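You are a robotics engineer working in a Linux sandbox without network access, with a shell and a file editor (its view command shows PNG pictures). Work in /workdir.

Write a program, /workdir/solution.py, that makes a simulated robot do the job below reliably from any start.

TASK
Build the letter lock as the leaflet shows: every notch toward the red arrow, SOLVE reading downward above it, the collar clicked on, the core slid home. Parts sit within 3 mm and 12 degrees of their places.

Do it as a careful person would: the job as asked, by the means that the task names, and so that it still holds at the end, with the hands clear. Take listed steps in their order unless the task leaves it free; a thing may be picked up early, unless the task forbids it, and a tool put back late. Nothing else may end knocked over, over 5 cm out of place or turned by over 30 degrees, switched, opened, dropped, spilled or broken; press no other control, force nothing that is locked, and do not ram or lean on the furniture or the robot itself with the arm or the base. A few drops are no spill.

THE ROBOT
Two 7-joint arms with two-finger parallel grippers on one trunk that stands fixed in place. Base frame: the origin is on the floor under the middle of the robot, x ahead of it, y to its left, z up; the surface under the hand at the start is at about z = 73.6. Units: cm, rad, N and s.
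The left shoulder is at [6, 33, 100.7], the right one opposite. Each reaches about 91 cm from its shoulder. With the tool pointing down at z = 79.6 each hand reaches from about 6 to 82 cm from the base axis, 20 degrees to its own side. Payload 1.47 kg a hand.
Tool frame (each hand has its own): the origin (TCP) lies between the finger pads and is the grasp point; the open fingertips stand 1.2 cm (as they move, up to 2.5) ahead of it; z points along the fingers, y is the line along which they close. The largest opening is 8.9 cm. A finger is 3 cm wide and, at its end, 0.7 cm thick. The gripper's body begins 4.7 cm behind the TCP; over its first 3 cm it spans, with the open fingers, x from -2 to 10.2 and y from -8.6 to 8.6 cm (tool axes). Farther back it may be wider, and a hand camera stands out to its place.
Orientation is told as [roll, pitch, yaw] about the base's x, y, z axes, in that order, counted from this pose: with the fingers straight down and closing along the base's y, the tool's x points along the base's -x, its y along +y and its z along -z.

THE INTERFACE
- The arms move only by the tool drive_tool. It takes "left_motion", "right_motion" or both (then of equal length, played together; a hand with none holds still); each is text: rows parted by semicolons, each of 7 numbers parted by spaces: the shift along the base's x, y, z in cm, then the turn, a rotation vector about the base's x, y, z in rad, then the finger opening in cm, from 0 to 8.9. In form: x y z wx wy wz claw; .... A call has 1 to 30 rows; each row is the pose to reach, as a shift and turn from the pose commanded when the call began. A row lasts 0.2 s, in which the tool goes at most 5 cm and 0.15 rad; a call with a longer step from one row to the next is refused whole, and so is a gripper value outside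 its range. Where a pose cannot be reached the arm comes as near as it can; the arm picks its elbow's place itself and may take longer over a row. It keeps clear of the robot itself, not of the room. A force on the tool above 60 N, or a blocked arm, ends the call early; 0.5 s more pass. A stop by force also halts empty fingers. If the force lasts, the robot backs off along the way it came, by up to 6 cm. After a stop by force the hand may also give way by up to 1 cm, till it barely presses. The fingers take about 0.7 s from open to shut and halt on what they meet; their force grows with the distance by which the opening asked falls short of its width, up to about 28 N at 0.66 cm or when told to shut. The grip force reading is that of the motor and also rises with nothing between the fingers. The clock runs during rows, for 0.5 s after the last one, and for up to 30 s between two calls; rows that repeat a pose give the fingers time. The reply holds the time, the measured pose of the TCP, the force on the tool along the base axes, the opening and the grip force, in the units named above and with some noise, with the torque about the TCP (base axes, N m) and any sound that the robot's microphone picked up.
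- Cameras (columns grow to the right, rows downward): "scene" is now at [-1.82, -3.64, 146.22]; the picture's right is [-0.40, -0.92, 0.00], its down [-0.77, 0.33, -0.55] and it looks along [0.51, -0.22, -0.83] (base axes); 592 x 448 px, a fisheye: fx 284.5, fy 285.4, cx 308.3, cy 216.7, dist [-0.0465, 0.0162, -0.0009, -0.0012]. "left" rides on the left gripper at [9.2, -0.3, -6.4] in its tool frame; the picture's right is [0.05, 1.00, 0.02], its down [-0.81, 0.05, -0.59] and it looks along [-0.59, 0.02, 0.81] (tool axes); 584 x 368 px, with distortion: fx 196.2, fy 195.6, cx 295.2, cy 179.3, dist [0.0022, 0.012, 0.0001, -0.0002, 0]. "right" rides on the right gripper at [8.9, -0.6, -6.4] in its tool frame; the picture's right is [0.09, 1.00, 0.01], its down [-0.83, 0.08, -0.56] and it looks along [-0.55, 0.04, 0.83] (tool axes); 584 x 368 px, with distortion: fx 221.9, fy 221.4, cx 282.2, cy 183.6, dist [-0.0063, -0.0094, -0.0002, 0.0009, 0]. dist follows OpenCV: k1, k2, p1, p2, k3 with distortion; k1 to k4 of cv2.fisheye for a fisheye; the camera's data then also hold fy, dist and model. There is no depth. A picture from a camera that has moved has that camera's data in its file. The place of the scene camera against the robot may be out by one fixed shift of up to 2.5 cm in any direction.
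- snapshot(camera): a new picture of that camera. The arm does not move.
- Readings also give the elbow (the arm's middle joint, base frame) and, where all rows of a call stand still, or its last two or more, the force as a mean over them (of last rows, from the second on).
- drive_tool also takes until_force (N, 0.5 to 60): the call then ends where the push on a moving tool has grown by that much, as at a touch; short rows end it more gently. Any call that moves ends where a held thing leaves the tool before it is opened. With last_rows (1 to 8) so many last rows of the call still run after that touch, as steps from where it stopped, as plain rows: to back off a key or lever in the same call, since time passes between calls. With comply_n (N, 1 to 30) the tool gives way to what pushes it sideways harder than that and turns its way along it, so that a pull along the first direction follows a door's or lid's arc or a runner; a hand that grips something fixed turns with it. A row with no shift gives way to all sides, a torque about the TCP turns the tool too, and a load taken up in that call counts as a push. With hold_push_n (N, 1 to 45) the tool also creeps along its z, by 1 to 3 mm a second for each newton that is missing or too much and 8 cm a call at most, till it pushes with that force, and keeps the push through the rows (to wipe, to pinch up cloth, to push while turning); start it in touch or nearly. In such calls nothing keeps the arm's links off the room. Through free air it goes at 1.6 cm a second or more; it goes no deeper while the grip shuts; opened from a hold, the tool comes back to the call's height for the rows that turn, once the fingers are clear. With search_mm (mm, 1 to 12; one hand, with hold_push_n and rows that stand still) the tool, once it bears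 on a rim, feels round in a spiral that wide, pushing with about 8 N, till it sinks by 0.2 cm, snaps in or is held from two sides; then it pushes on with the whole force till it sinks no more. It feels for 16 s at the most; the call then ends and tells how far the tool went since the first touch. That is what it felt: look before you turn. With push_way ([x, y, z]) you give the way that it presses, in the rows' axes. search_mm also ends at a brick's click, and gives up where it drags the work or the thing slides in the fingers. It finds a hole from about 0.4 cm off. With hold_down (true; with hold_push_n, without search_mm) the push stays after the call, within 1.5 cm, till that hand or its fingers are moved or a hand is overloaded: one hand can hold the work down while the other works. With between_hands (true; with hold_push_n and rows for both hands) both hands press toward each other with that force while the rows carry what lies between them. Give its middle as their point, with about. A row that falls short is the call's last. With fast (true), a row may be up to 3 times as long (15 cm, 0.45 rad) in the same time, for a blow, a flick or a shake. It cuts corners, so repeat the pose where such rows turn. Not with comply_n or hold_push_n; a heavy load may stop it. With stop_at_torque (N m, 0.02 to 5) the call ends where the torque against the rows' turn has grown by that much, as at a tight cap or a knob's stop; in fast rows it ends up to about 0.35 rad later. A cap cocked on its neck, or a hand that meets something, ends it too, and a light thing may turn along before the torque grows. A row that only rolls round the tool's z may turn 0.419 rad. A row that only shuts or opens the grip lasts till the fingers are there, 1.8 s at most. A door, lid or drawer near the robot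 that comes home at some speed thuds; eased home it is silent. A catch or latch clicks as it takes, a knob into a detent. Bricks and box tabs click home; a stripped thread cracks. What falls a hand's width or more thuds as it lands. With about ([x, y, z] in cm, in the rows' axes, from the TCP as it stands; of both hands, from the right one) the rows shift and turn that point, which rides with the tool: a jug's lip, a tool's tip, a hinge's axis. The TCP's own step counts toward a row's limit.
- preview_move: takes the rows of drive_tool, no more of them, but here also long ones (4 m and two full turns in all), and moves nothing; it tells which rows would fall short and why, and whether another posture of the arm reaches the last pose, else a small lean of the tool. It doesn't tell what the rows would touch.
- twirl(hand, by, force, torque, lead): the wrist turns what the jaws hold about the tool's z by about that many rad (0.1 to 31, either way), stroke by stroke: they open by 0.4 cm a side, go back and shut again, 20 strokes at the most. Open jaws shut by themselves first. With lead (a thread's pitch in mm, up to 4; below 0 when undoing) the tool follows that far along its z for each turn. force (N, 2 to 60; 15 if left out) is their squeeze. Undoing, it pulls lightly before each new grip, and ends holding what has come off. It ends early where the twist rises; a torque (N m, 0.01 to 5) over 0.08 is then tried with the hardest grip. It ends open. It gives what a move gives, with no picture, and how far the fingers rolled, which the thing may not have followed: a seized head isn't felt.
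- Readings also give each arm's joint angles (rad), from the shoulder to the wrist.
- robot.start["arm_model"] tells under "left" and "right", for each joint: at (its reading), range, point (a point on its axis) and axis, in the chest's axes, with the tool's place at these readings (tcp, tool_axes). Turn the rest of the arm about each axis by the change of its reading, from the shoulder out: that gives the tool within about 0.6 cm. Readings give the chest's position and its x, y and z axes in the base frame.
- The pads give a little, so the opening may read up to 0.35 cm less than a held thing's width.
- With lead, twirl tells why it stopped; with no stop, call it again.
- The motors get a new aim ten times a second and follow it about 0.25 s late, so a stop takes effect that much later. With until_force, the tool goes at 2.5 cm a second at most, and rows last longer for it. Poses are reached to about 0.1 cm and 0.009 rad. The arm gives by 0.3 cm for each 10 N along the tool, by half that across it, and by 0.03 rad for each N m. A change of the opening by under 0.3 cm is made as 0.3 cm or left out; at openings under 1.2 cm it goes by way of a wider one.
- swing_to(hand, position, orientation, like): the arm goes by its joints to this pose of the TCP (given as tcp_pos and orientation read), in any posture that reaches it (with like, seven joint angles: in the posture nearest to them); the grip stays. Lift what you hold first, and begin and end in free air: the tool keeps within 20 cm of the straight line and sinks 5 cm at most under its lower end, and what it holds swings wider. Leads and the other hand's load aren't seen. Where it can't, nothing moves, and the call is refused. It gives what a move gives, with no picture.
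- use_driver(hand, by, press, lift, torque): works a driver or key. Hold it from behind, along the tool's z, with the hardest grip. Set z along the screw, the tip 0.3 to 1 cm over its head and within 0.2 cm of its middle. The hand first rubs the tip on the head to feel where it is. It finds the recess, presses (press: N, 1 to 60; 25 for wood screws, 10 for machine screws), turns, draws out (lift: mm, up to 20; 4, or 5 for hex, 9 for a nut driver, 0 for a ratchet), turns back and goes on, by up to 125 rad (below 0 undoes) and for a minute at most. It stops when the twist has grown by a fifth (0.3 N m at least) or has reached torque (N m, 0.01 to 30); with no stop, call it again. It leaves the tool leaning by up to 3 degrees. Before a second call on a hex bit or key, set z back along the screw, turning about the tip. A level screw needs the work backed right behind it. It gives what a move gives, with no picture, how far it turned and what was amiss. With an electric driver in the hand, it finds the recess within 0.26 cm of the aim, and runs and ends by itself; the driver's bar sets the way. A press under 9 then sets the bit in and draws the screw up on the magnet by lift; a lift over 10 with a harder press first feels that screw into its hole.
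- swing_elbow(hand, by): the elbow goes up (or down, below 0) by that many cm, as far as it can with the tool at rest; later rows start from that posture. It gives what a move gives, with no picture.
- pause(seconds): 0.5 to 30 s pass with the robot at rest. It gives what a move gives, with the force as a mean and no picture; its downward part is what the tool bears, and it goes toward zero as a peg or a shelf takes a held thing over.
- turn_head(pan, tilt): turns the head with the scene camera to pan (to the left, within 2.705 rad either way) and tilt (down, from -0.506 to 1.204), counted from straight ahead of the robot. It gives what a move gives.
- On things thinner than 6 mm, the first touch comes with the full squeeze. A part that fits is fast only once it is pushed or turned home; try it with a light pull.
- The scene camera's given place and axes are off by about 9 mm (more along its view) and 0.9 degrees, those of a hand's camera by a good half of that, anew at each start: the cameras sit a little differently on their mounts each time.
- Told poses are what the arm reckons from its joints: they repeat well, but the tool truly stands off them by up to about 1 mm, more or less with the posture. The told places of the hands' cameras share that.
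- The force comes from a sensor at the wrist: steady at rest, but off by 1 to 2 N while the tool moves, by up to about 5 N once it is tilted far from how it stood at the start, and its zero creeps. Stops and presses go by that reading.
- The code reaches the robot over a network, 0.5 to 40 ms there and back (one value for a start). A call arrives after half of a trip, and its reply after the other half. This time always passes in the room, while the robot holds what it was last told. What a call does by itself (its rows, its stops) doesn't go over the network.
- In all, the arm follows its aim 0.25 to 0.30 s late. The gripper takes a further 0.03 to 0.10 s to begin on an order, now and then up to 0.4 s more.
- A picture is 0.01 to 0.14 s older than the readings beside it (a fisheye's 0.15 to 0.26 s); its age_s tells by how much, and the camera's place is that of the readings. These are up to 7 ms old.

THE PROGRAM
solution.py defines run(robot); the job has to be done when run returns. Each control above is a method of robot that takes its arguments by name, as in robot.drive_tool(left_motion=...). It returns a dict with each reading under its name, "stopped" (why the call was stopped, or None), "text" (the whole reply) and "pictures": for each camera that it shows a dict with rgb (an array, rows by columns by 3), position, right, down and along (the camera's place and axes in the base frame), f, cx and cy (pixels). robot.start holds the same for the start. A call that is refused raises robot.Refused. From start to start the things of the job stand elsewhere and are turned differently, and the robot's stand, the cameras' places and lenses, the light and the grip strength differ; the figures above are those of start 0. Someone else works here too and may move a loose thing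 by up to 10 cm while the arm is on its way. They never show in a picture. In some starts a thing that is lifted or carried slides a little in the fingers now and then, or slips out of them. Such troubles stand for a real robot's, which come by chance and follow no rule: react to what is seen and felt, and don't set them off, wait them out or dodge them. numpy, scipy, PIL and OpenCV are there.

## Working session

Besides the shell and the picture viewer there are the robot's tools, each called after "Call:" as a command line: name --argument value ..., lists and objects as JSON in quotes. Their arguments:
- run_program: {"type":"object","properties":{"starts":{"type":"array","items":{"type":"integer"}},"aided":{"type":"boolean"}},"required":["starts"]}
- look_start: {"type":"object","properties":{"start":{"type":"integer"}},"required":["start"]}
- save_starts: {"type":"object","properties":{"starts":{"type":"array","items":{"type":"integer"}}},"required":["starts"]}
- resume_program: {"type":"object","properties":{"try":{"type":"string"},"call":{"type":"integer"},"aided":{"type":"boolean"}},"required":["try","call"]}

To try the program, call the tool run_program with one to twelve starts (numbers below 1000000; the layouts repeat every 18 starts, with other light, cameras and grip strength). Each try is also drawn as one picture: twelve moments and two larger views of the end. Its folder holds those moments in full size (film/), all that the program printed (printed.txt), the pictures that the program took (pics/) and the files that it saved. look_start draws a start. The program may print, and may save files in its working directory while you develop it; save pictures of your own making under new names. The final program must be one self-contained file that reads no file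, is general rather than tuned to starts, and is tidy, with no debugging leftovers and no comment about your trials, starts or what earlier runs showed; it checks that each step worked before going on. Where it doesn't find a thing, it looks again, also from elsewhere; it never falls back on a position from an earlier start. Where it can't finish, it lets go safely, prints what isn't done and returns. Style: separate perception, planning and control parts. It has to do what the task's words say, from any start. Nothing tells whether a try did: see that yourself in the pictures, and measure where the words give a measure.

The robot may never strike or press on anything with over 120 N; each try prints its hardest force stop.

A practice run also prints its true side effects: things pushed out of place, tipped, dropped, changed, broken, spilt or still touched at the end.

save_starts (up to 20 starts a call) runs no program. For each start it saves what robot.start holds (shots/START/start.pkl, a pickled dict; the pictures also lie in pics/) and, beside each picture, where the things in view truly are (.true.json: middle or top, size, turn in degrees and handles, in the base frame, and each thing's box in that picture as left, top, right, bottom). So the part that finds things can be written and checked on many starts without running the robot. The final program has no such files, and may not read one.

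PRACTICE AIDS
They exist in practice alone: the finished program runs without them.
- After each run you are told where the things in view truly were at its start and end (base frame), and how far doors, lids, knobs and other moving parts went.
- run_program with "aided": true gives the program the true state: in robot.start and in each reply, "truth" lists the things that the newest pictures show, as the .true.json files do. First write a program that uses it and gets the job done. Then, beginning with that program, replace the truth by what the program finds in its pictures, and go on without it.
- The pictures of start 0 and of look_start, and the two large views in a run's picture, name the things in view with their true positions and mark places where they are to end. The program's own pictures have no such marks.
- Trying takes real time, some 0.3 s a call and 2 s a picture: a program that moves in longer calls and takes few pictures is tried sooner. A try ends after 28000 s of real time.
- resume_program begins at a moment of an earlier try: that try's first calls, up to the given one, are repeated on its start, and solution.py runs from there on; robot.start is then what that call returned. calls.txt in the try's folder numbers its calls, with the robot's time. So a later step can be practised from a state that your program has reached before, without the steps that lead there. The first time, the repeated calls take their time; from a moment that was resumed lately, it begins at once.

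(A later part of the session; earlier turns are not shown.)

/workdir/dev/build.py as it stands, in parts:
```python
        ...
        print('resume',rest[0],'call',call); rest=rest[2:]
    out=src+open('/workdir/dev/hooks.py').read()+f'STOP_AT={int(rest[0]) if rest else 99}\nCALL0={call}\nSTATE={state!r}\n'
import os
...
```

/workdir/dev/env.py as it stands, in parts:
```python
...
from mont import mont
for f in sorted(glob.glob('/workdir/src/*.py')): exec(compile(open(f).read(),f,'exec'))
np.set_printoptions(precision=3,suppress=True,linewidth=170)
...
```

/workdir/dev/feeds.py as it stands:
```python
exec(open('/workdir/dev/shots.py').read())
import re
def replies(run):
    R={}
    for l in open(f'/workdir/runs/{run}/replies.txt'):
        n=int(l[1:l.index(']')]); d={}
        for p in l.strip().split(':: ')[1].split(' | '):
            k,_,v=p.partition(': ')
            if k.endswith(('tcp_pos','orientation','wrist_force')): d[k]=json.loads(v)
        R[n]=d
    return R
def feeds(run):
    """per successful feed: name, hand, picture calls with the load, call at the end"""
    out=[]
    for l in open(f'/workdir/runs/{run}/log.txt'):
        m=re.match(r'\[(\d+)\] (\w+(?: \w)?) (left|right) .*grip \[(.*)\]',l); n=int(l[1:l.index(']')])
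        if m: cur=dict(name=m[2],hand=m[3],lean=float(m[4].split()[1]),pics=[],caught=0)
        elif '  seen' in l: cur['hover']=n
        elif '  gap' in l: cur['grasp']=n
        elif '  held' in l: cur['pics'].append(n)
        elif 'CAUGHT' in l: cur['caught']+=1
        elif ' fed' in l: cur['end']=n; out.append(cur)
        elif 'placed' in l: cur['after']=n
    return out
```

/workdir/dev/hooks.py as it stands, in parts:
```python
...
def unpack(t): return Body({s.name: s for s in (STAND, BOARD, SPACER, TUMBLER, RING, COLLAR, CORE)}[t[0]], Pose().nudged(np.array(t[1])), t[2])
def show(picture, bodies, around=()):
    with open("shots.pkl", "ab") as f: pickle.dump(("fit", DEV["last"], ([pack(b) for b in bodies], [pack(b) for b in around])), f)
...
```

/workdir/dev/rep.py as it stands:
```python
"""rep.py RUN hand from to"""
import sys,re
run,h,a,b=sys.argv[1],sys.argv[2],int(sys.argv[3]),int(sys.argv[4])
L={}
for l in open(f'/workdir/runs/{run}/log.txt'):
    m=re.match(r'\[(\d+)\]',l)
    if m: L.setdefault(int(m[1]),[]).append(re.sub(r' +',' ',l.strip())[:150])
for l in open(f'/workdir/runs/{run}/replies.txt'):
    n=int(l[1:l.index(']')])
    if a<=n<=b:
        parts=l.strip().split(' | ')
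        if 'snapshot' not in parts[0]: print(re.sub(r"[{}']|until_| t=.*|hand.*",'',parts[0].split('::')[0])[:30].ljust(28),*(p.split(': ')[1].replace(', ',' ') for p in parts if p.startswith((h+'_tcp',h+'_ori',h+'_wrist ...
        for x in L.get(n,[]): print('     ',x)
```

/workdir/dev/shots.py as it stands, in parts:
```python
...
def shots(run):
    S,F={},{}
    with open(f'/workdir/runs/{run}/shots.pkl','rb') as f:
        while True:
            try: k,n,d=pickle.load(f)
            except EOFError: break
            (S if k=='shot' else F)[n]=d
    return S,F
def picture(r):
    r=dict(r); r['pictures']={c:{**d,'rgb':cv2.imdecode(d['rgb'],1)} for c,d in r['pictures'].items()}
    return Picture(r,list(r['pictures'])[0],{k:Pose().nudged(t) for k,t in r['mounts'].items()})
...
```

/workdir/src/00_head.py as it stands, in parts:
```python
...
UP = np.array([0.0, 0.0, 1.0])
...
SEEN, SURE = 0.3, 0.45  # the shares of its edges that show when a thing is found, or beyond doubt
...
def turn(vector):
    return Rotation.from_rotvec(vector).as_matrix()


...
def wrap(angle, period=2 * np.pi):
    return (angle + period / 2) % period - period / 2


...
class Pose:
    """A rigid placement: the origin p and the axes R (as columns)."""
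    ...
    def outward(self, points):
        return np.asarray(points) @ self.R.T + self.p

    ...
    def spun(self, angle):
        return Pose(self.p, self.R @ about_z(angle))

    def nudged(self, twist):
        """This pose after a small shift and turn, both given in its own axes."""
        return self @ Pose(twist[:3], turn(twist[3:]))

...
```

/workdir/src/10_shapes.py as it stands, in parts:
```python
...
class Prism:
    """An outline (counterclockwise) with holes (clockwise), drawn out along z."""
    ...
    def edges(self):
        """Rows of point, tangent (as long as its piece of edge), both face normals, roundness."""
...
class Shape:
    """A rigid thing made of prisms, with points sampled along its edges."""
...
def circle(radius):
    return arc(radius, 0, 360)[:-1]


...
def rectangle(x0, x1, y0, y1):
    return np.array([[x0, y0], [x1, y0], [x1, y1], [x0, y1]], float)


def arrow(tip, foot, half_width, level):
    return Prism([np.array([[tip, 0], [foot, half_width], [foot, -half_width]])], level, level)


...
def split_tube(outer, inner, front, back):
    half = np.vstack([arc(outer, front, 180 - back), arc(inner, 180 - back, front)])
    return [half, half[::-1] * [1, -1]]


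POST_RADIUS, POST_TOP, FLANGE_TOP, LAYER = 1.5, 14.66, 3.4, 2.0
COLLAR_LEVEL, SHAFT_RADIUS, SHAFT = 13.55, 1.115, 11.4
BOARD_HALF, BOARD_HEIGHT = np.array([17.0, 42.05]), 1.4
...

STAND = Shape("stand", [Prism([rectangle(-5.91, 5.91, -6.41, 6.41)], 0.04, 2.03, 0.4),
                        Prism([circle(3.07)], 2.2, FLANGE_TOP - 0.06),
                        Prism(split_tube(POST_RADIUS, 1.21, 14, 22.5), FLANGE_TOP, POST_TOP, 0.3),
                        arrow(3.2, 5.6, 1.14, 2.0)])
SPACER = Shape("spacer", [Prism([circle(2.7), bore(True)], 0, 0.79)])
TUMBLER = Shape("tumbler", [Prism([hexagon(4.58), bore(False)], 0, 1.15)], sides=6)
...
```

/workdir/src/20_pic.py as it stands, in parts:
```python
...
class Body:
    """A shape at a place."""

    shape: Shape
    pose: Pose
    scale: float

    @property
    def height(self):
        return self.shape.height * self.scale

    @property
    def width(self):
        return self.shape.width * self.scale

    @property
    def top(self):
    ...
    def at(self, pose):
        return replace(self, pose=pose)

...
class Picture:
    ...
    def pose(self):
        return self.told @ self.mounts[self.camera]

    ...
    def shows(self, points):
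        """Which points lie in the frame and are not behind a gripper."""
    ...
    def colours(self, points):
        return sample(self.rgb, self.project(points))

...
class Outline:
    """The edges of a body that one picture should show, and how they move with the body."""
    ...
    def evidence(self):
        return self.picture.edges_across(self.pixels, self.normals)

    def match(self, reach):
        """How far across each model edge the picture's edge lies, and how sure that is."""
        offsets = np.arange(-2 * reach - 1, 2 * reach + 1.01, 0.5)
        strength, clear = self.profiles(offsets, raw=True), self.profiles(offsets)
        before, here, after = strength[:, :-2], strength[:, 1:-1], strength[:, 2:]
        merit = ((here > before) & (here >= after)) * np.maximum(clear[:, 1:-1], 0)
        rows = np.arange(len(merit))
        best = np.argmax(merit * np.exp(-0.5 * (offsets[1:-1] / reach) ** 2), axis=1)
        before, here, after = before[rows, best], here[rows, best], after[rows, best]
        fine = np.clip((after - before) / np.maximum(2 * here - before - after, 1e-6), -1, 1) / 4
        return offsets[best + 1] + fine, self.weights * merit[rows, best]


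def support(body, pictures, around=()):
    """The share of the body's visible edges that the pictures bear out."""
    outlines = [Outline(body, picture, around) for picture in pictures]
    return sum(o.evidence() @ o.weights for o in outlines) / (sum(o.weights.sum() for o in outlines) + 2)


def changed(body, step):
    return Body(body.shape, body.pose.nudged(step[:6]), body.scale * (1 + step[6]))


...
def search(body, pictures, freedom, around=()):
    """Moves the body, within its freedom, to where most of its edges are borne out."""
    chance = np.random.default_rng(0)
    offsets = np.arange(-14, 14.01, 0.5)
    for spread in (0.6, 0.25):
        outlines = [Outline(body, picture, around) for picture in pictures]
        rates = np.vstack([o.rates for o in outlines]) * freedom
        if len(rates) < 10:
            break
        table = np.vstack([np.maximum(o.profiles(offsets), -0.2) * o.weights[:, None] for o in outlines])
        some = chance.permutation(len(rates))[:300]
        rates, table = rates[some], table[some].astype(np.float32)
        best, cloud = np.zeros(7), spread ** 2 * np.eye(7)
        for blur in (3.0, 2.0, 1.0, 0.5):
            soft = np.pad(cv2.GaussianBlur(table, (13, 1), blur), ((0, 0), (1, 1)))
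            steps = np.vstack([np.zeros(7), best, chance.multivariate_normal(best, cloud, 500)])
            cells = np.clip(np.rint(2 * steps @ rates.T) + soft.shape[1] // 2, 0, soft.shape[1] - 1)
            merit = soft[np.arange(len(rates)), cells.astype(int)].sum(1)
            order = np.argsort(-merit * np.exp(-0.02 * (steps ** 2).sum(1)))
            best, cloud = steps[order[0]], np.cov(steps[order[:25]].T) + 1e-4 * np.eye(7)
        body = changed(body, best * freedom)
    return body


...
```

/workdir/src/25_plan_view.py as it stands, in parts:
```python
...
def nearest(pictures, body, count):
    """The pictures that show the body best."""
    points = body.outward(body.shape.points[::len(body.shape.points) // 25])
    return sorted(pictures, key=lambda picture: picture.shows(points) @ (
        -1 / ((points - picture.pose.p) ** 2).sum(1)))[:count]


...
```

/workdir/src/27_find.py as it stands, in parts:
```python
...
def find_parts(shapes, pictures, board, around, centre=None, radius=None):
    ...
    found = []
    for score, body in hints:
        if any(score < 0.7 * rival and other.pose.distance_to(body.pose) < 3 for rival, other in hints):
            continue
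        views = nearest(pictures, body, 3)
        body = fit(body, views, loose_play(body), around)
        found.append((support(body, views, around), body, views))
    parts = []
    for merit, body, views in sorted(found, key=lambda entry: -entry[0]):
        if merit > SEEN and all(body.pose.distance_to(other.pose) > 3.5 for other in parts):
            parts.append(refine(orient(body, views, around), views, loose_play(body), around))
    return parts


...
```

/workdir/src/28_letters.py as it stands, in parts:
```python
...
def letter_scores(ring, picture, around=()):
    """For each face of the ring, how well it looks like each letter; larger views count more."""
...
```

```bash
cd /workdir && python3 dev/rep.py 015_start14 right 289 299; grep -h "^\[297\]" runs/015_start14/replies.txt | cut -c1-900; python3 dev/rep.py 015_start8 right 104 110;  grep -h "^\[109\]" runs/015_start8/replies.txt | tr '|' '\n' | grep right_; SZ=500 python3 dev/shots.py 015_start14 295f
```

```text
[289] drive_tool             [31.0 -47.09 106.01] [0.002 0.0 1.197] [0.1 0.2 0.0] 5.84
[290] drive_tool             [31.0 -47.09 106.01] [0.002 0.0 1.197] [0.1 0.2 0.1] 5.84
[291] swing_to               [30.99 -47.08 106.01] [0.002 0.0 1.197] [-0.3 -0.1 0.5] 5.84
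[292] swing_to               [44.93 7.37 95.97] [0.002 0.0 2.835] [0.0 -0.7 0.1] 5.84
[293] drive_tool             [44.86 7.49 83.16] [0.002 0.0 2.836] [-0.1 0.0 0.4] 5.84
[294] pause seconds: 0.5     [44.87 7.47 83.15] [0.002 0.0 2.836] [-0.2 0.1 0.7] 5.84
      [295] seen [-0.099 -0.178 0.006 0. -0. 0.012] 0.703
[296] drive_tool             [45.04 7.3 80.96] [0.0 0.0 2.845] [0.0 0.2 0.6] 5.84
[297] drive_tool force: 4.0  [45.02 7.38 79.62] [0.001 0.0 2.845] [-0.3 -0.1 0.9] 5.84 stopped in row 6 (
      [297] TROUBLE tumbler 3 the right hand did not arrive (stopped in row 6 (right hand): the force on the tool changed by as much as was asked; the comma
[298] drive_tool             [44.99 7.29 95.93] [0.0 0.0 2.845] [0.0 -0.2 0.0] 5.84
[299] swing_to               [30.95 -47.11 106.0] [0.002 -0.002 1.197] [0.0 0.2 0.3] 5.84
[297] drive_tool {'until_force': 4.0} t=465 :: time_s: 440.9 | left_tcp_pos: [31.0, 34.99, 106.01] | left_orientation: [0.0, -0.004, -1.202] | left_wrist_force: [0.0, 0.1, 0.1] | left_wrist_torque: [-0.02, -0.01, 0.0] | left_finger_gap: 6.28 | left_gripper_force: 0.0 | left_joint angles: [-0.086, -0.792, 0.002, 2.424, 0.003, 1.51, 1.854] | left_elbow: [-11.1, 31.51, 125.0] | right_tcp_pos: [45.02, 7.38, 79.62] | right_orientation: [0.001, 0.0, 2.845] | right_wrist_force: [-0.3, -0.1, 0.9] | right_wrist_torque: [-0.01, -0.02, -0.01] | right_finger_gap: 5.84 | right_gripper_force: 0.2 | right_joint angles: [0.78, 0.522, 0.024, 1.848, -0.017, 0.771, 1.11] | right_elbow: [19.5, -19.41, 123.51] | right joints allow a turn about the tool's z of: [2.618, -4.712] | chest position: [0.01, 0.0, 100.7] | chest axes: [[1.0, 0.0, 0.0], [0.0, 1.0, 0.0], [0.0, 0.0, 1.0]] | head pan, tilt: [0.054, 0.754
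[104] drive_tool             [57.67 -26.85 79.64] [-0.002 -0.541 0.965] [-0.1 0.2 -0.2] 6.92
[105] drive_tool force: 4.0  [57.61 -26.84 77.37] [0.0 -0.539 0.964] [-0.2 0.0 0.1] 6.92
[106] drive_tool             [57.59 -26.84 77.37] [0.0 -0.539 0.959] [-0.1 0.0 0.1] 5.64
      [106] gap 0.024 force [-0.1 0. 0.1] grip 16.800
[107] drive_tool             [57.59 -26.83 77.37] [0.0 -0.539 0.959] [-0.3 0.1 0.0] 5.64
[108] drive_tool force: 12.0 [57.62 -26.86 79.33] [0.0 -0.539 0.959] [-0.3 0.0 -0.3] 5.64
[109] drive_tool             [57.54 -26.8 95.11] [0.002 -0.539 0.959] [-0.2 0.1 -0.1] 5.64
      [109] TROUBLE ring E swing_to was refused: it found no way there; nothing moved
[110] swing_to               [31.0 -51.4 106.63] [0.002 -0.004 1.197] [-0.2 -0.4 -0.1] 5.64
 right_tcp_pos: [57.54, -26.8, 95.11] 
 right_orientation: [0.002, -0.539, 0.959] 
 right_wrist_force: [-0.2, 0.1, -0.1] 
 right_wrist_torque: [-0.02, -0.04, -0.01] 
 right_finger_gap: 5.64 
 right_gripper_force: 16.7 
 right_joint angles: [-0.01, 0.009, -0.003, 2.199, 0.686, 0.735, 1.696] 
 right_elbow: [11.51, -33.09, 129.99] 
```

View /tmp/a.png

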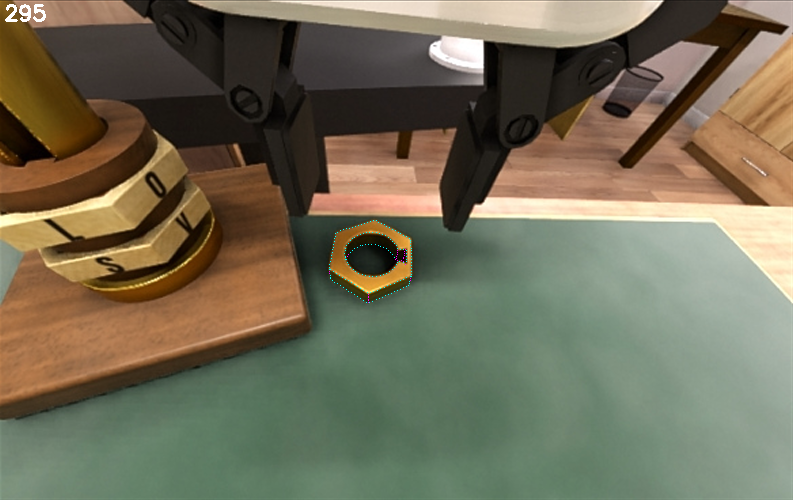

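```bash
cd /workdir && grep -A14 "core right" runs/015_start8/log.txt | sed 's/  */ /g' | cut -c1-110 | head -24; SZ=440 python3 dev/shots.py 015_start8 610n 616n 631n 689n && cp /tmp/a.png /tmp/b.png && SZ=440 python3 dev/shots.py 015_start15 544n 557n 613n 622n && python3 -c "
import cv2,numpy as np
cv2.imwrite('/tmp/a.png',np.vstack([cv2.imread('/tmp/b.png'),cv2.imread('/tmp/a.png')]))"
```

```text
[603] core right core [ 49.435 -12.745 74.658] tilt 0.001 grip [-1.833 -0. ] 1.300
[609] seen [-0.06 0.028 -0.031 -0.001 0.003 -1.8 ] 0.458
[609] core right core [ 49.439 -12.68 74.627] tilt 0.003 grip [-1.047 -0. ] 1.300
[615] seen [-0.014 0.018 -0.021 -0. -0. -0.47 ] 0.500
[615] core right core [ 49.455 -12.695 74.606] tilt 0.003 grip [-0.785 -0. ] 1.300
[619] seen [ 0.042 0.034 -0.016 -0.002 -0.002 2.319] 0.513
[619] core right core [ 49.404 -12.713 74.59 ] tilt 0.004 grip [-1.833 -0. ] 1.300
[625] seen [-0.027 0.023 -0.007 -0.001 0.001 -1.818] 0.452
[625] core right core [ 49.414 -12.679 74.582] tilt 0.005 grip [-1.047 -0. ] 1.300
[631] seen [ 0.017 0.001 -0.003 0.002 0.001 -0.551] 0.498
[631] TROUBLE core the core looks different each time
[675] stand [-0.043 0.06 0.004] 0.006 0.528
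[675] survey 1 of 1 [62.919 -9.466 74.67 ] 0.987
[675] core right core [ 49.453 -12.729 74.683] tilt 0.000 grip [-1.833 -0. ] 1.300
[680] seen [ 0.01 0.022 -0.003 0. -0.001 -0.023] 0.455
[683] gap -0.017 force [-0.1 -0.3 0.1] grip 17.000
[689] held [-0.009 0.01 0.066 -0. 0.006 0.026] 0.355
[689] stand [-0.047 -0.081 -0.114] 0.002 0.549
[692] held [ 0.055 -0.016 -0.053 0.003 -0.004 -0.013] 0.364
[692] stand [ 0.01 0.004 -0.085] 0.000 0.562
[696] fed [0.029 0.083 0.225 0.003 0.001 0.001] mouth 11.114 slide 0.000 [ 0.2 -0.5 0. ]
[700] stand [-0.013 0.008 0.065] -0.001 0.532
[700] placed [-0.032 0.023 0.06 -0.002 0.003 -0.103] 0.424 0.428Traceback (most recent call last):
  File "<string>", line 3, in <module>
    cv2.imwrite('/tmp/a.png',np.vstack([cv2.imread('/tmp/b.png'),cv2.imread('/tmp/a.png')]))
                             ~~~~~~~~~^^^^^^^^^^^^^^^^^^^^^^^^^^^^^^^^^^^^^^^^^^^^^^^^^^^^^
    return _nx.concatenate(arrs, 0, dtype=dtype, casting=casting)
           ~~~~~~~~~~~~~~~^^^^^^^^^^^^^^^^^^^^^^^^^^^^^^^^^^^^^^^
ValueError: all the input array dimensions except for the concatenation axis must match exactly, but along dimension 1, the array at index 0 has size 1760 and the array at index 1 has size 1396
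```

```bash
cd /workdir && SZ=440 python3 dev/shots.py 015_start8 610n 616n 619n 689n
```

```text
(no output)
```

View /tmp/a.png

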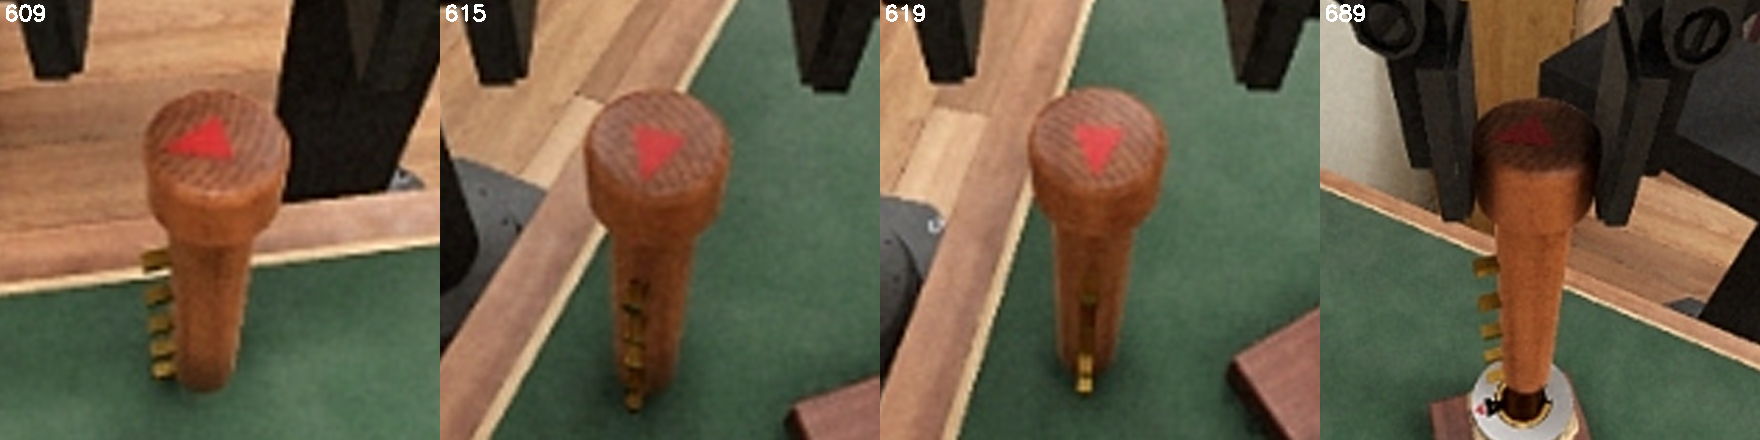

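```bash
cd /workdir && cat > /tmp/ed.py <<'E'
import sys
def sub(f,a,b,n=1):
    p='/workdir/'+(f if '/' in f else 'src/'+f); s=open(p).read()
    assert s.count(a)>=1,(f,a)
    assert n!=1 or s.count(a)==1,(f,a,s.count(a))
    open(p,'w').write(s.replace(a,b))
def between(f,a,b,new):
    p='/workdir/'+(f if '/' in f else 'src/'+f); s=open(p).read()
    i=s.index(a); j=s.index(b,i+1) if b else len(s)
    open(p,'w').write(s[:i]+new+s[j:])
E
cp /tmp/ed.py dev/ed.py && python3 - <<'E'
exec(open('/workdir/dev/ed.py').read())
sub('10_shapes.py','''STAND = Shape("stand", [Prism([rectangle(-5.91, 5.91, -6.41, 6.41)], 0.04, 2.03, 0.4),
                        Prism([circle(3.07)], 2.2, FLANGE_TOP - 0.06),
                        Prism(split_tube(POST_RADIUS, 1.21, 14, 22.5), FLANGE_TOP, POST_TOP, 0.3),
                        arrow(3.2, 5.6, 1.14, 2.0)])
''','''STAND = Shape("stand", [Prism([rectangle(-5.93, 5.93, -6.43, 6.43)], 0.04, 2.03, 0.4),
                        Prism([rectangle(-5.76, 5.76, -6.26, 6.26)], BASE_TOP, BASE_TOP, 0.4),
                        arrow(3.2, 5.6, 1.14, BASE_TOP),
                        Prism([circle(3.07)], BASE_TOP, FLANGE_TOP - 0.06),
                        Prism(split_tube(POST_RADIUS, 1.21, 14, 22.5), FLANGE_TOP, POST_TOP, 0.3)])
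POST = Shape("post", STAND.prisms[2:])
''')
sub('10_shapes.py','POST_RADIUS, POST_TOP, FLANGE_TOP, LAYER = 1.5, 14.66, 3.4, 2.0\nCOLLAR_LEVEL, SHAFT_RADIUS, SHAFT = 13.55, 1.115, 11.4',
 'BASE_TOP, FLANGE_TOP, COLLAR_LEVEL, POST_TOP, LAYER = 2.2, 3.4, 13.62, 14.66, 2.0\nPOST_RADIUS, SHAFT_RADIUS, SHAFT = 1.5, 1.115, 11.4')
sub('10_shapes.py','''    """A shape at a place."""
''','''    """A shape at a place.  A flat part's z points up even when it lies upside down."""
''')
sub('10_shapes.py','''    scale: float

''','''    scale: float
    upside_down: bool = False

''')
sub('20_pic.py','''    return Body(body.shape, body.pose.nudged(step[:6]), body.scale * (1 + step[6]))''','''    return replace(body, pose=body.pose.nudged(step[:6]), scale=body.scale * (1 + step[6]))''')
between('20_pic.py','def support(','def changed','''def evidence(body, pictures, around=()):
    """How much of the body's edges the pictures bear out, and how much they should show."""
    outlines = [Outline(body, picture, around) for picture in pictures]
    return sum(o.evidence() @ o.weights for o in outlines), sum(o.weights.sum() for o in outlines)


def support(body, pictures, around=()):
    """The share of the body's visible edges that the pictures bear out."""
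    found, expected = evidence(body, pictures, around)
    return found / (expected + 2)


def merit(body, pictures, around=()):
    """Like support, but a pose gains nothing by hiding edges."""
    found, expected = evidence(body, pictures, around)
    return found - 0.1 * expected


''')
sub('20_pic.py','merit = ((here','quality = ((here'); sub('20_pic.py','len(merit)','len(quality)'); sub('20_pic.py','np.argmax(merit *','np.argmax(quality *'); sub('20_pic.py','* merit[rows','* quality[rows')
sub('20_pic.py','merit = soft','score = soft'); sub('20_pic.py','(-merit *','(-score *')
sub('27_find.py','for merit, body, views in','for share, body, views in'); sub('27_find.py','if merit > SEEN','if share > SEEN')
E
cat > /tmp/h.py <<'E'
exec(open('/workdir/dev/feeds.py').read())
import collections
res=collections.defaultdict(list)
for s in map(int,sys.argv[1:]):
    run=f'015_start{s}'; S,F=shots(run)
    for f in feeds(run):
        if 'ring' in f['name']: continue
        for kind,n in (('hover',f['hover']),('held',f['pics'][0])):
            p=picture(S[n]); b=unpack(F[n][0][0])
            spins=np.linspace(0,2*np.pi,b.shape.sides or 48,endpoint=False)
            E=np.array([evidence(b.at(b.pose.spun(x)),[p]) for x in spins]); far=np.abs(wrap(spins))>0.3
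            out=[]
            for m in (E[:,0]/(E[:,1]+2),E[:,0]/E[0,1],(E[:,0]-0.1*E[:,1])/E[0,1],(E[:,0]-0.2*E[:,1])/E[0,1]): out.append(m[~far].max()-m[far].max())
            res[b.shape.name,kind].append(out)
for k,v in sorted(res.items()): print(k,len(v),'min',np.min(v,0),'mean',np.mean(v,0))
E
python3 /tmp/h.py 1 8 > /tmp/o1 & python3 /tmp/h.py 14 15 > /tmp/o2; wait; cat /tmp/o1 /tmp/o2
```

```text
Traceback (most recent call last):
  File "<stdin>", line 15, in <module>
  File "<string>", line 4, in sub
AssertionError: ('10_shapes.py', '    """A shape at a place."""\n')
Traceback (most recent call last):
  File "/tmp/h.py", line 11, in <module>
    E=np.array([evidence(b.at(b.pose.spun(x)),[p]) for x in spins]); far=np.abs(wrap(spins))>0.3
                ^^^^^^^^
NameError: name 'evidence' is not defined
Traceback (most recent call last):
  File "/tmp/h.py", line 11, in <module>
    E=np.array([evidence(b.at(b.pose.spun(x)),[p]) for x in spins]); far=np.abs(wrap(spins))>0.3
                ^^^^^^^^
NameError: name 'evidence' is not defined
```

```bash
cd /workdir && grep -n "class Body" src/* && cat > dev/ed.py <<'E'
import glob
def _find(a):
    hits=[p for p in sorted(glob.glob('/workdir/src/*.py'))+['/workdir/dev/hooks.py'] if a in open(p).read()]
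    assert len(hits)==1,(a,hits)
    return hits[0],open(hits[0]).read()
def sub(a,b,n=1):
    p,s=_find(a); assert s.count(a)==n,(a,s.count(a))
    open(p,'w').write(s.replace(a,b))
def between(a,b,new):
    p,s=_find(a); i=s.index(a); j=s.index(b,i+1) if b else len(s)
    open(p,'w').write(s[:i]+new+s[j:])
E
python3 - <<'E'
exec(open('/workdir/dev/ed.py').read())
sub('''    """A shape at a place."""
''','''    """A shape at a place.  A flat part's z points up even when it lies upside down."""
''')
sub('''    scale: float

''','''    scale: float
    upside_down: bool = False

''')
sub('''    return Body(body.shape, body.pose.nudged(step[:6]), body.scale * (1 + step[6]))''','''    return replace(body, pose=body.pose.nudged(step[:6]), scale=body.scale * (1 + step[6]))''')
between('def support(','def changed','''def evidence(body, pictures, around=()):
    """How much of the body's edges the pictures bear out, and how much they should show."""
    outlines = [Outline(body, picture, around) for picture in pictures]
    return sum(o.evidence() @ o.weights for o in outlines), sum(o.weights.sum() for o in outlines)


def support(body, pictures, around=()):
    """The share of the body's visible edges that the pictures bear out."""
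    found, expected = evidence(body, pictures, around)
    return found / (expected + 2)


def merit(body, pictures, around=()):
    """Like support, but a pose gains nothing by hiding edges."""
    found, expected = evidence(body, pictures, around)
    return found - 0.1 * expected


''')
sub('merit = ((here','quality = ((here'); sub('len(merit)','len(quality)'); sub('np.argmax(merit *','np.argmax(quality *'); sub('* merit[rows','* quality[rows')
sub('merit = soft','score = soft'); sub('(-merit *','(-score *')
sub('for merit, body, views in','for share, body, views in'); sub('if merit > SEEN','if share > SEEN')
E
python3 /tmp/h.py 1 8 > /tmp/o1 & python3 /tmp/h.py 14 15 > /tmp/o2; wait; cat /tmp/o1 /tmp/o2
```

```text
src/20_pic.py:2:class Body:
('collar', 'held') 2 min [0.052 0.067 0.065 0.062] mean [0.059 0.086 0.081 0.077]
('collar', 'hover') 2 min [0.044 0.08  0.073 0.066] mean [0.059 0.083 0.079 0.075]
('core', 'held') 2 min [0.013 0.012 0.012 0.012] mean [0.028 0.058 0.051 0.04 ]
('core', 'hover') 2 min [0.011 0.018 0.049 0.055] mean [0.033 0.068 0.077 0.067]
('spacer', 'held') 10 min [0.009 0.034 0.042 0.038] mean [0.054 0.058 0.058 0.058]
('spacer', 'hover') 10 min [0.006 0.041 0.035 0.03 ] mean [0.054 0.059 0.058 0.058]
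('tumbler', 'held') 10 min [0.027 0.024 0.027 0.028] mean [0.044 0.05  0.049 0.048]
('tumbler', 'hover') 10 min [0.039 0.049 0.049 0.047] mean [0.049 0.056 0.055 0.054]
('collar', 'held') 2 min [0.086 0.075 0.08  0.084] mean [0.091 0.084 0.089 0.093]
('collar', 'hover') 2 min [0.057 0.042 0.046 0.05 ] mean [0.069 0.057 0.06  0.064]
('core', 'held') 2 min [0.002 0.085 0.079 0.059] mean [0.016 0.097 0.084 0.063]
('core', 'hover') 2 min [0.033 0.123 0.11  0.096] mean [0.04  0.124 0.115 0.096]
('spacer', 'held') 10 min [0.045 0.037 0.04  0.043] mean [0.068 0.057 0.06  0.062]
('spacer', 'hover') 10 min [0.056 0.041 0.044 0.048] mean [0.071 0.06  0.062 0.065]
('tumbler', 'held') 10 min [0.021 0.026 0.025 0.024] mean [0.038 0.05  0.048 0.046]
('tumbler', 'hover') 10 min [0.034 0.042 0.042 0.041] mean [0.044 0.055 0.054 0.052]
```

```bash
cd /workdir && cat dev/surv.py && cat > /tmp/h.py <<'E'
exec(open('/workdir/dev/feeds.py').read())
def red(b,p):
    top=b.outward(np.insert(circle(2.3),2,b.shape.height,axis=1)); c=p.colours(top)+5; r=np.log(c[:,0]/c[:,1]); r-=np.median(r)
    return r[[-1,0,1]].max(), r[4:-3].max(), p.shows(top)[0], np.linalg.norm(p.pose.p-b.pose.p)
for s in (1,8,14,15):
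    run=f'015_start{s}'; S,F=shots(run)
    for f in feeds(run):
        if 'collar' in f['name']:
            for n in (f['hover'],*f['pics']): print(s,n,np.array(red(unpack(F[n][0][0]),picture(S[n]))))
            b=unpack(F[f['hover']][0][0]); sv=[picture(S[n]) for n in S if n<=46 and 'scene' not in S[n]['pictures']]
            for p in sv: p.mounts=picture(S[f['hover']]).mounts
            print('   survey',*(np.array(red(b,p)) for p in nearest(sv,b,3)))
E
python3 /tmp/h.py
```

```text
exec(open('/workdir/dev/env.py').read())
def survey(s):
    f=f'/workdir/runs/{"009" if s<12 else "010"}_start{s}/log.pkl'
    log=load(f); mounts={c:Pose() for c in ('left','right','scene')}
    return [Picture(r,list(r['pictures'])[0],mounts) for r in log]
SH={'stand':STAND,'spacer':SPACER,'tumbler':TUMBLER,'ring':RING}
def true_bodies(s):
    T=truth(s); st=[t for t in T if t['name']=='stand'][0]; sc=max(st['size'][:2])/13; z=st['foot_top_z'][0]
    return [Body(SH[t['name']],Pose([*t['centre'][:2],z],about_z(np.radians(t['yaw']-90))),sc) for t in sorted(T,key=lambda t:t['name']!='stand') if t['tilt']<2 and t['centre'][2]>z]
def calibrated(s):
    P=survey(s)[2:]; m,b,st,sc=load(f'/workdir/dev/cache/cal{s}.pkl')
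    for k in m: P[0].mounts[k]=Pose().nudged(m[k])
    return P,Body(BOARD,Pose().nudged(b),sc),Body(STAND,Pose().nudged(st),sc)
ALL={x.name:x for x in (SPACER,TUMBLER,RING,COLLAR,CORE)}
def found(s,sc):
    F,L,B=load(f'/workdir/dev/cache/found{s}.pkl')
    return [Body(ALL[n],Pose().nudged(t),sc) for n,t in F],Pose().nudged(L),Pose().nudged(B)
1 540 [ 0.693  0.038  1.    15.127]
1 549 [ 1.369  0.013  1.    11.667]
1 552 [ 1.285  0.007  1.    11.677]
   survey [ 0.64   0.017  1.    31.985] [ 0.666  0.017  1.    33.016] [ 0.708  0.009  1.    35.243]
8 579 [ 1.247  0.033  1.    15.85 ]
8 588 [ 0.489  0.008  1.    12.48 ]
8 591 [ 0.457  0.021  1.    12.482]
   survey [ 0.669  0.027  1.    34.785] [ 0.461  0.03   1.    35.469] [ 0.789  0.028  1.    38.062]
14 567 [ 0.443  0.005  1.    15.238]
14 576 [ 0.783  0.058  1.    12.166]
14 579 [ 0.926  0.064  1.    12.176]
   survey [ 0.376  0.03   1.    31.728] [ 0.385  0.037  1.    32.844] [ 0.438  0.029  1.    33.363]
15 511 [ 0.831  0.021  1.    14.707]
15 520 [ 0.677  0.028  1.    11.279]
15 523 [ 0.67   0.026  1.    11.282]
   survey [ 0.267  0.017  1.    29.346] [ 0.459  0.025  1.    30.072] [ 0.571  0.019  1.    31.826]
```

```bash
cd /workdir && cat > /tmp/h.py <<'E'
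exec(open('/workdir/dev/feeds.py').read())
import ast
def tot(ring,P,around=()):
    out=[]
    for r in (ring,ring.at(ring.pose@Pose(ring.height*UP,turn([np.pi,0,0])))):
        sc=sum(letter_scores(r,p,around) for p in P)
        out.append(max(np.trace(np.roll(sc,-f,axis=0)) for f in range(6)))
    return '%5.2f/%5.2f'%(out[0]-out[1],max(out))
for s in (1,8,14,15):
    run=f'015_start{s}'; S,F=shots(run)
    st=ast.literal_eval(open(f'/workdir/runs/{run}/states.txt').readline())[2]
    sv=[picture(S[n]) for n in S if n<=46 and 'scene' not in S[n]['pictures']]
    for p in sv: p.mounts=picture(S[max(S)]).mounts
    print(s,'survey',*(tot(unpack(t),sv,[unpack(st['stand'])]) for t in st['loose'] if t[0]=='letter ring'))
    fs=[f for f in feeds(run) if 'ring' in f['name']]
    print(s,'hover ',*(tot(unpack(F[f['hover']][0][0]),[picture(S[f['hover']])]) for f in fs))
    print(s,'held  ',*(tot(unpack(F[f['pics'][0]][0][0]),[picture(S[f['pics'][0]])]) for f in fs))
E
python3 /tmp/h.py
```

```text
1 survey  0.07/ 2.10  0.08/ 2.05  0.26/ 2.86  0.14/ 3.59  0.64/ 6.98
1 hover   1.53/ 8.03  0.89/ 8.67  0.31/ 3.26  0.60/ 3.26  0.64/ 3.26
1 held    2.78/14.06  2.19/16.41  1.55/ 9.52  2.71/ 9.42  2.83/ 9.79
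8 survey  0.04/ 1.22  0.05/ 1.59  0.01/ 0.35  0.40/ 2.61  0.20/ 3.46
8 hover   0.00/ 0.00  0.54/ 5.18  0.13/ 0.95  0.06/ 0.96 -0.35/ 3.11
8 held    0.00/ 0.00  1.41/ 9.45  0.60/ 2.62  0.28/ 2.57 -1.14/ 7.27
14 survey  0.06/ 1.97  0.62/ 3.06  0.08/ 1.90  0.12/ 2.91  0.21/ 3.27
14 hover   0.94/ 7.13  0.61/ 6.95  0.16/ 2.65  0.16/ 2.77  0.19/ 2.82
14 held    2.05/12.11  1.59/12.16  0.58/ 7.09  0.61/ 7.18  1.17/ 7.43
15 survey  0.05/ 0.69  0.03/ 1.11  0.10/ 0.72  0.85/ 3.59  0.16/ 1.11
15 hover   0.22/ 5.17  0.49/ 5.05  0.11/ 1.88  0.12/ 1.83  0.13/ 1.93
15 held    0.68/ 9.88  1.66/ 9.67  0.51/ 5.72  0.59/ 5.58  0.74/ 5.74
```

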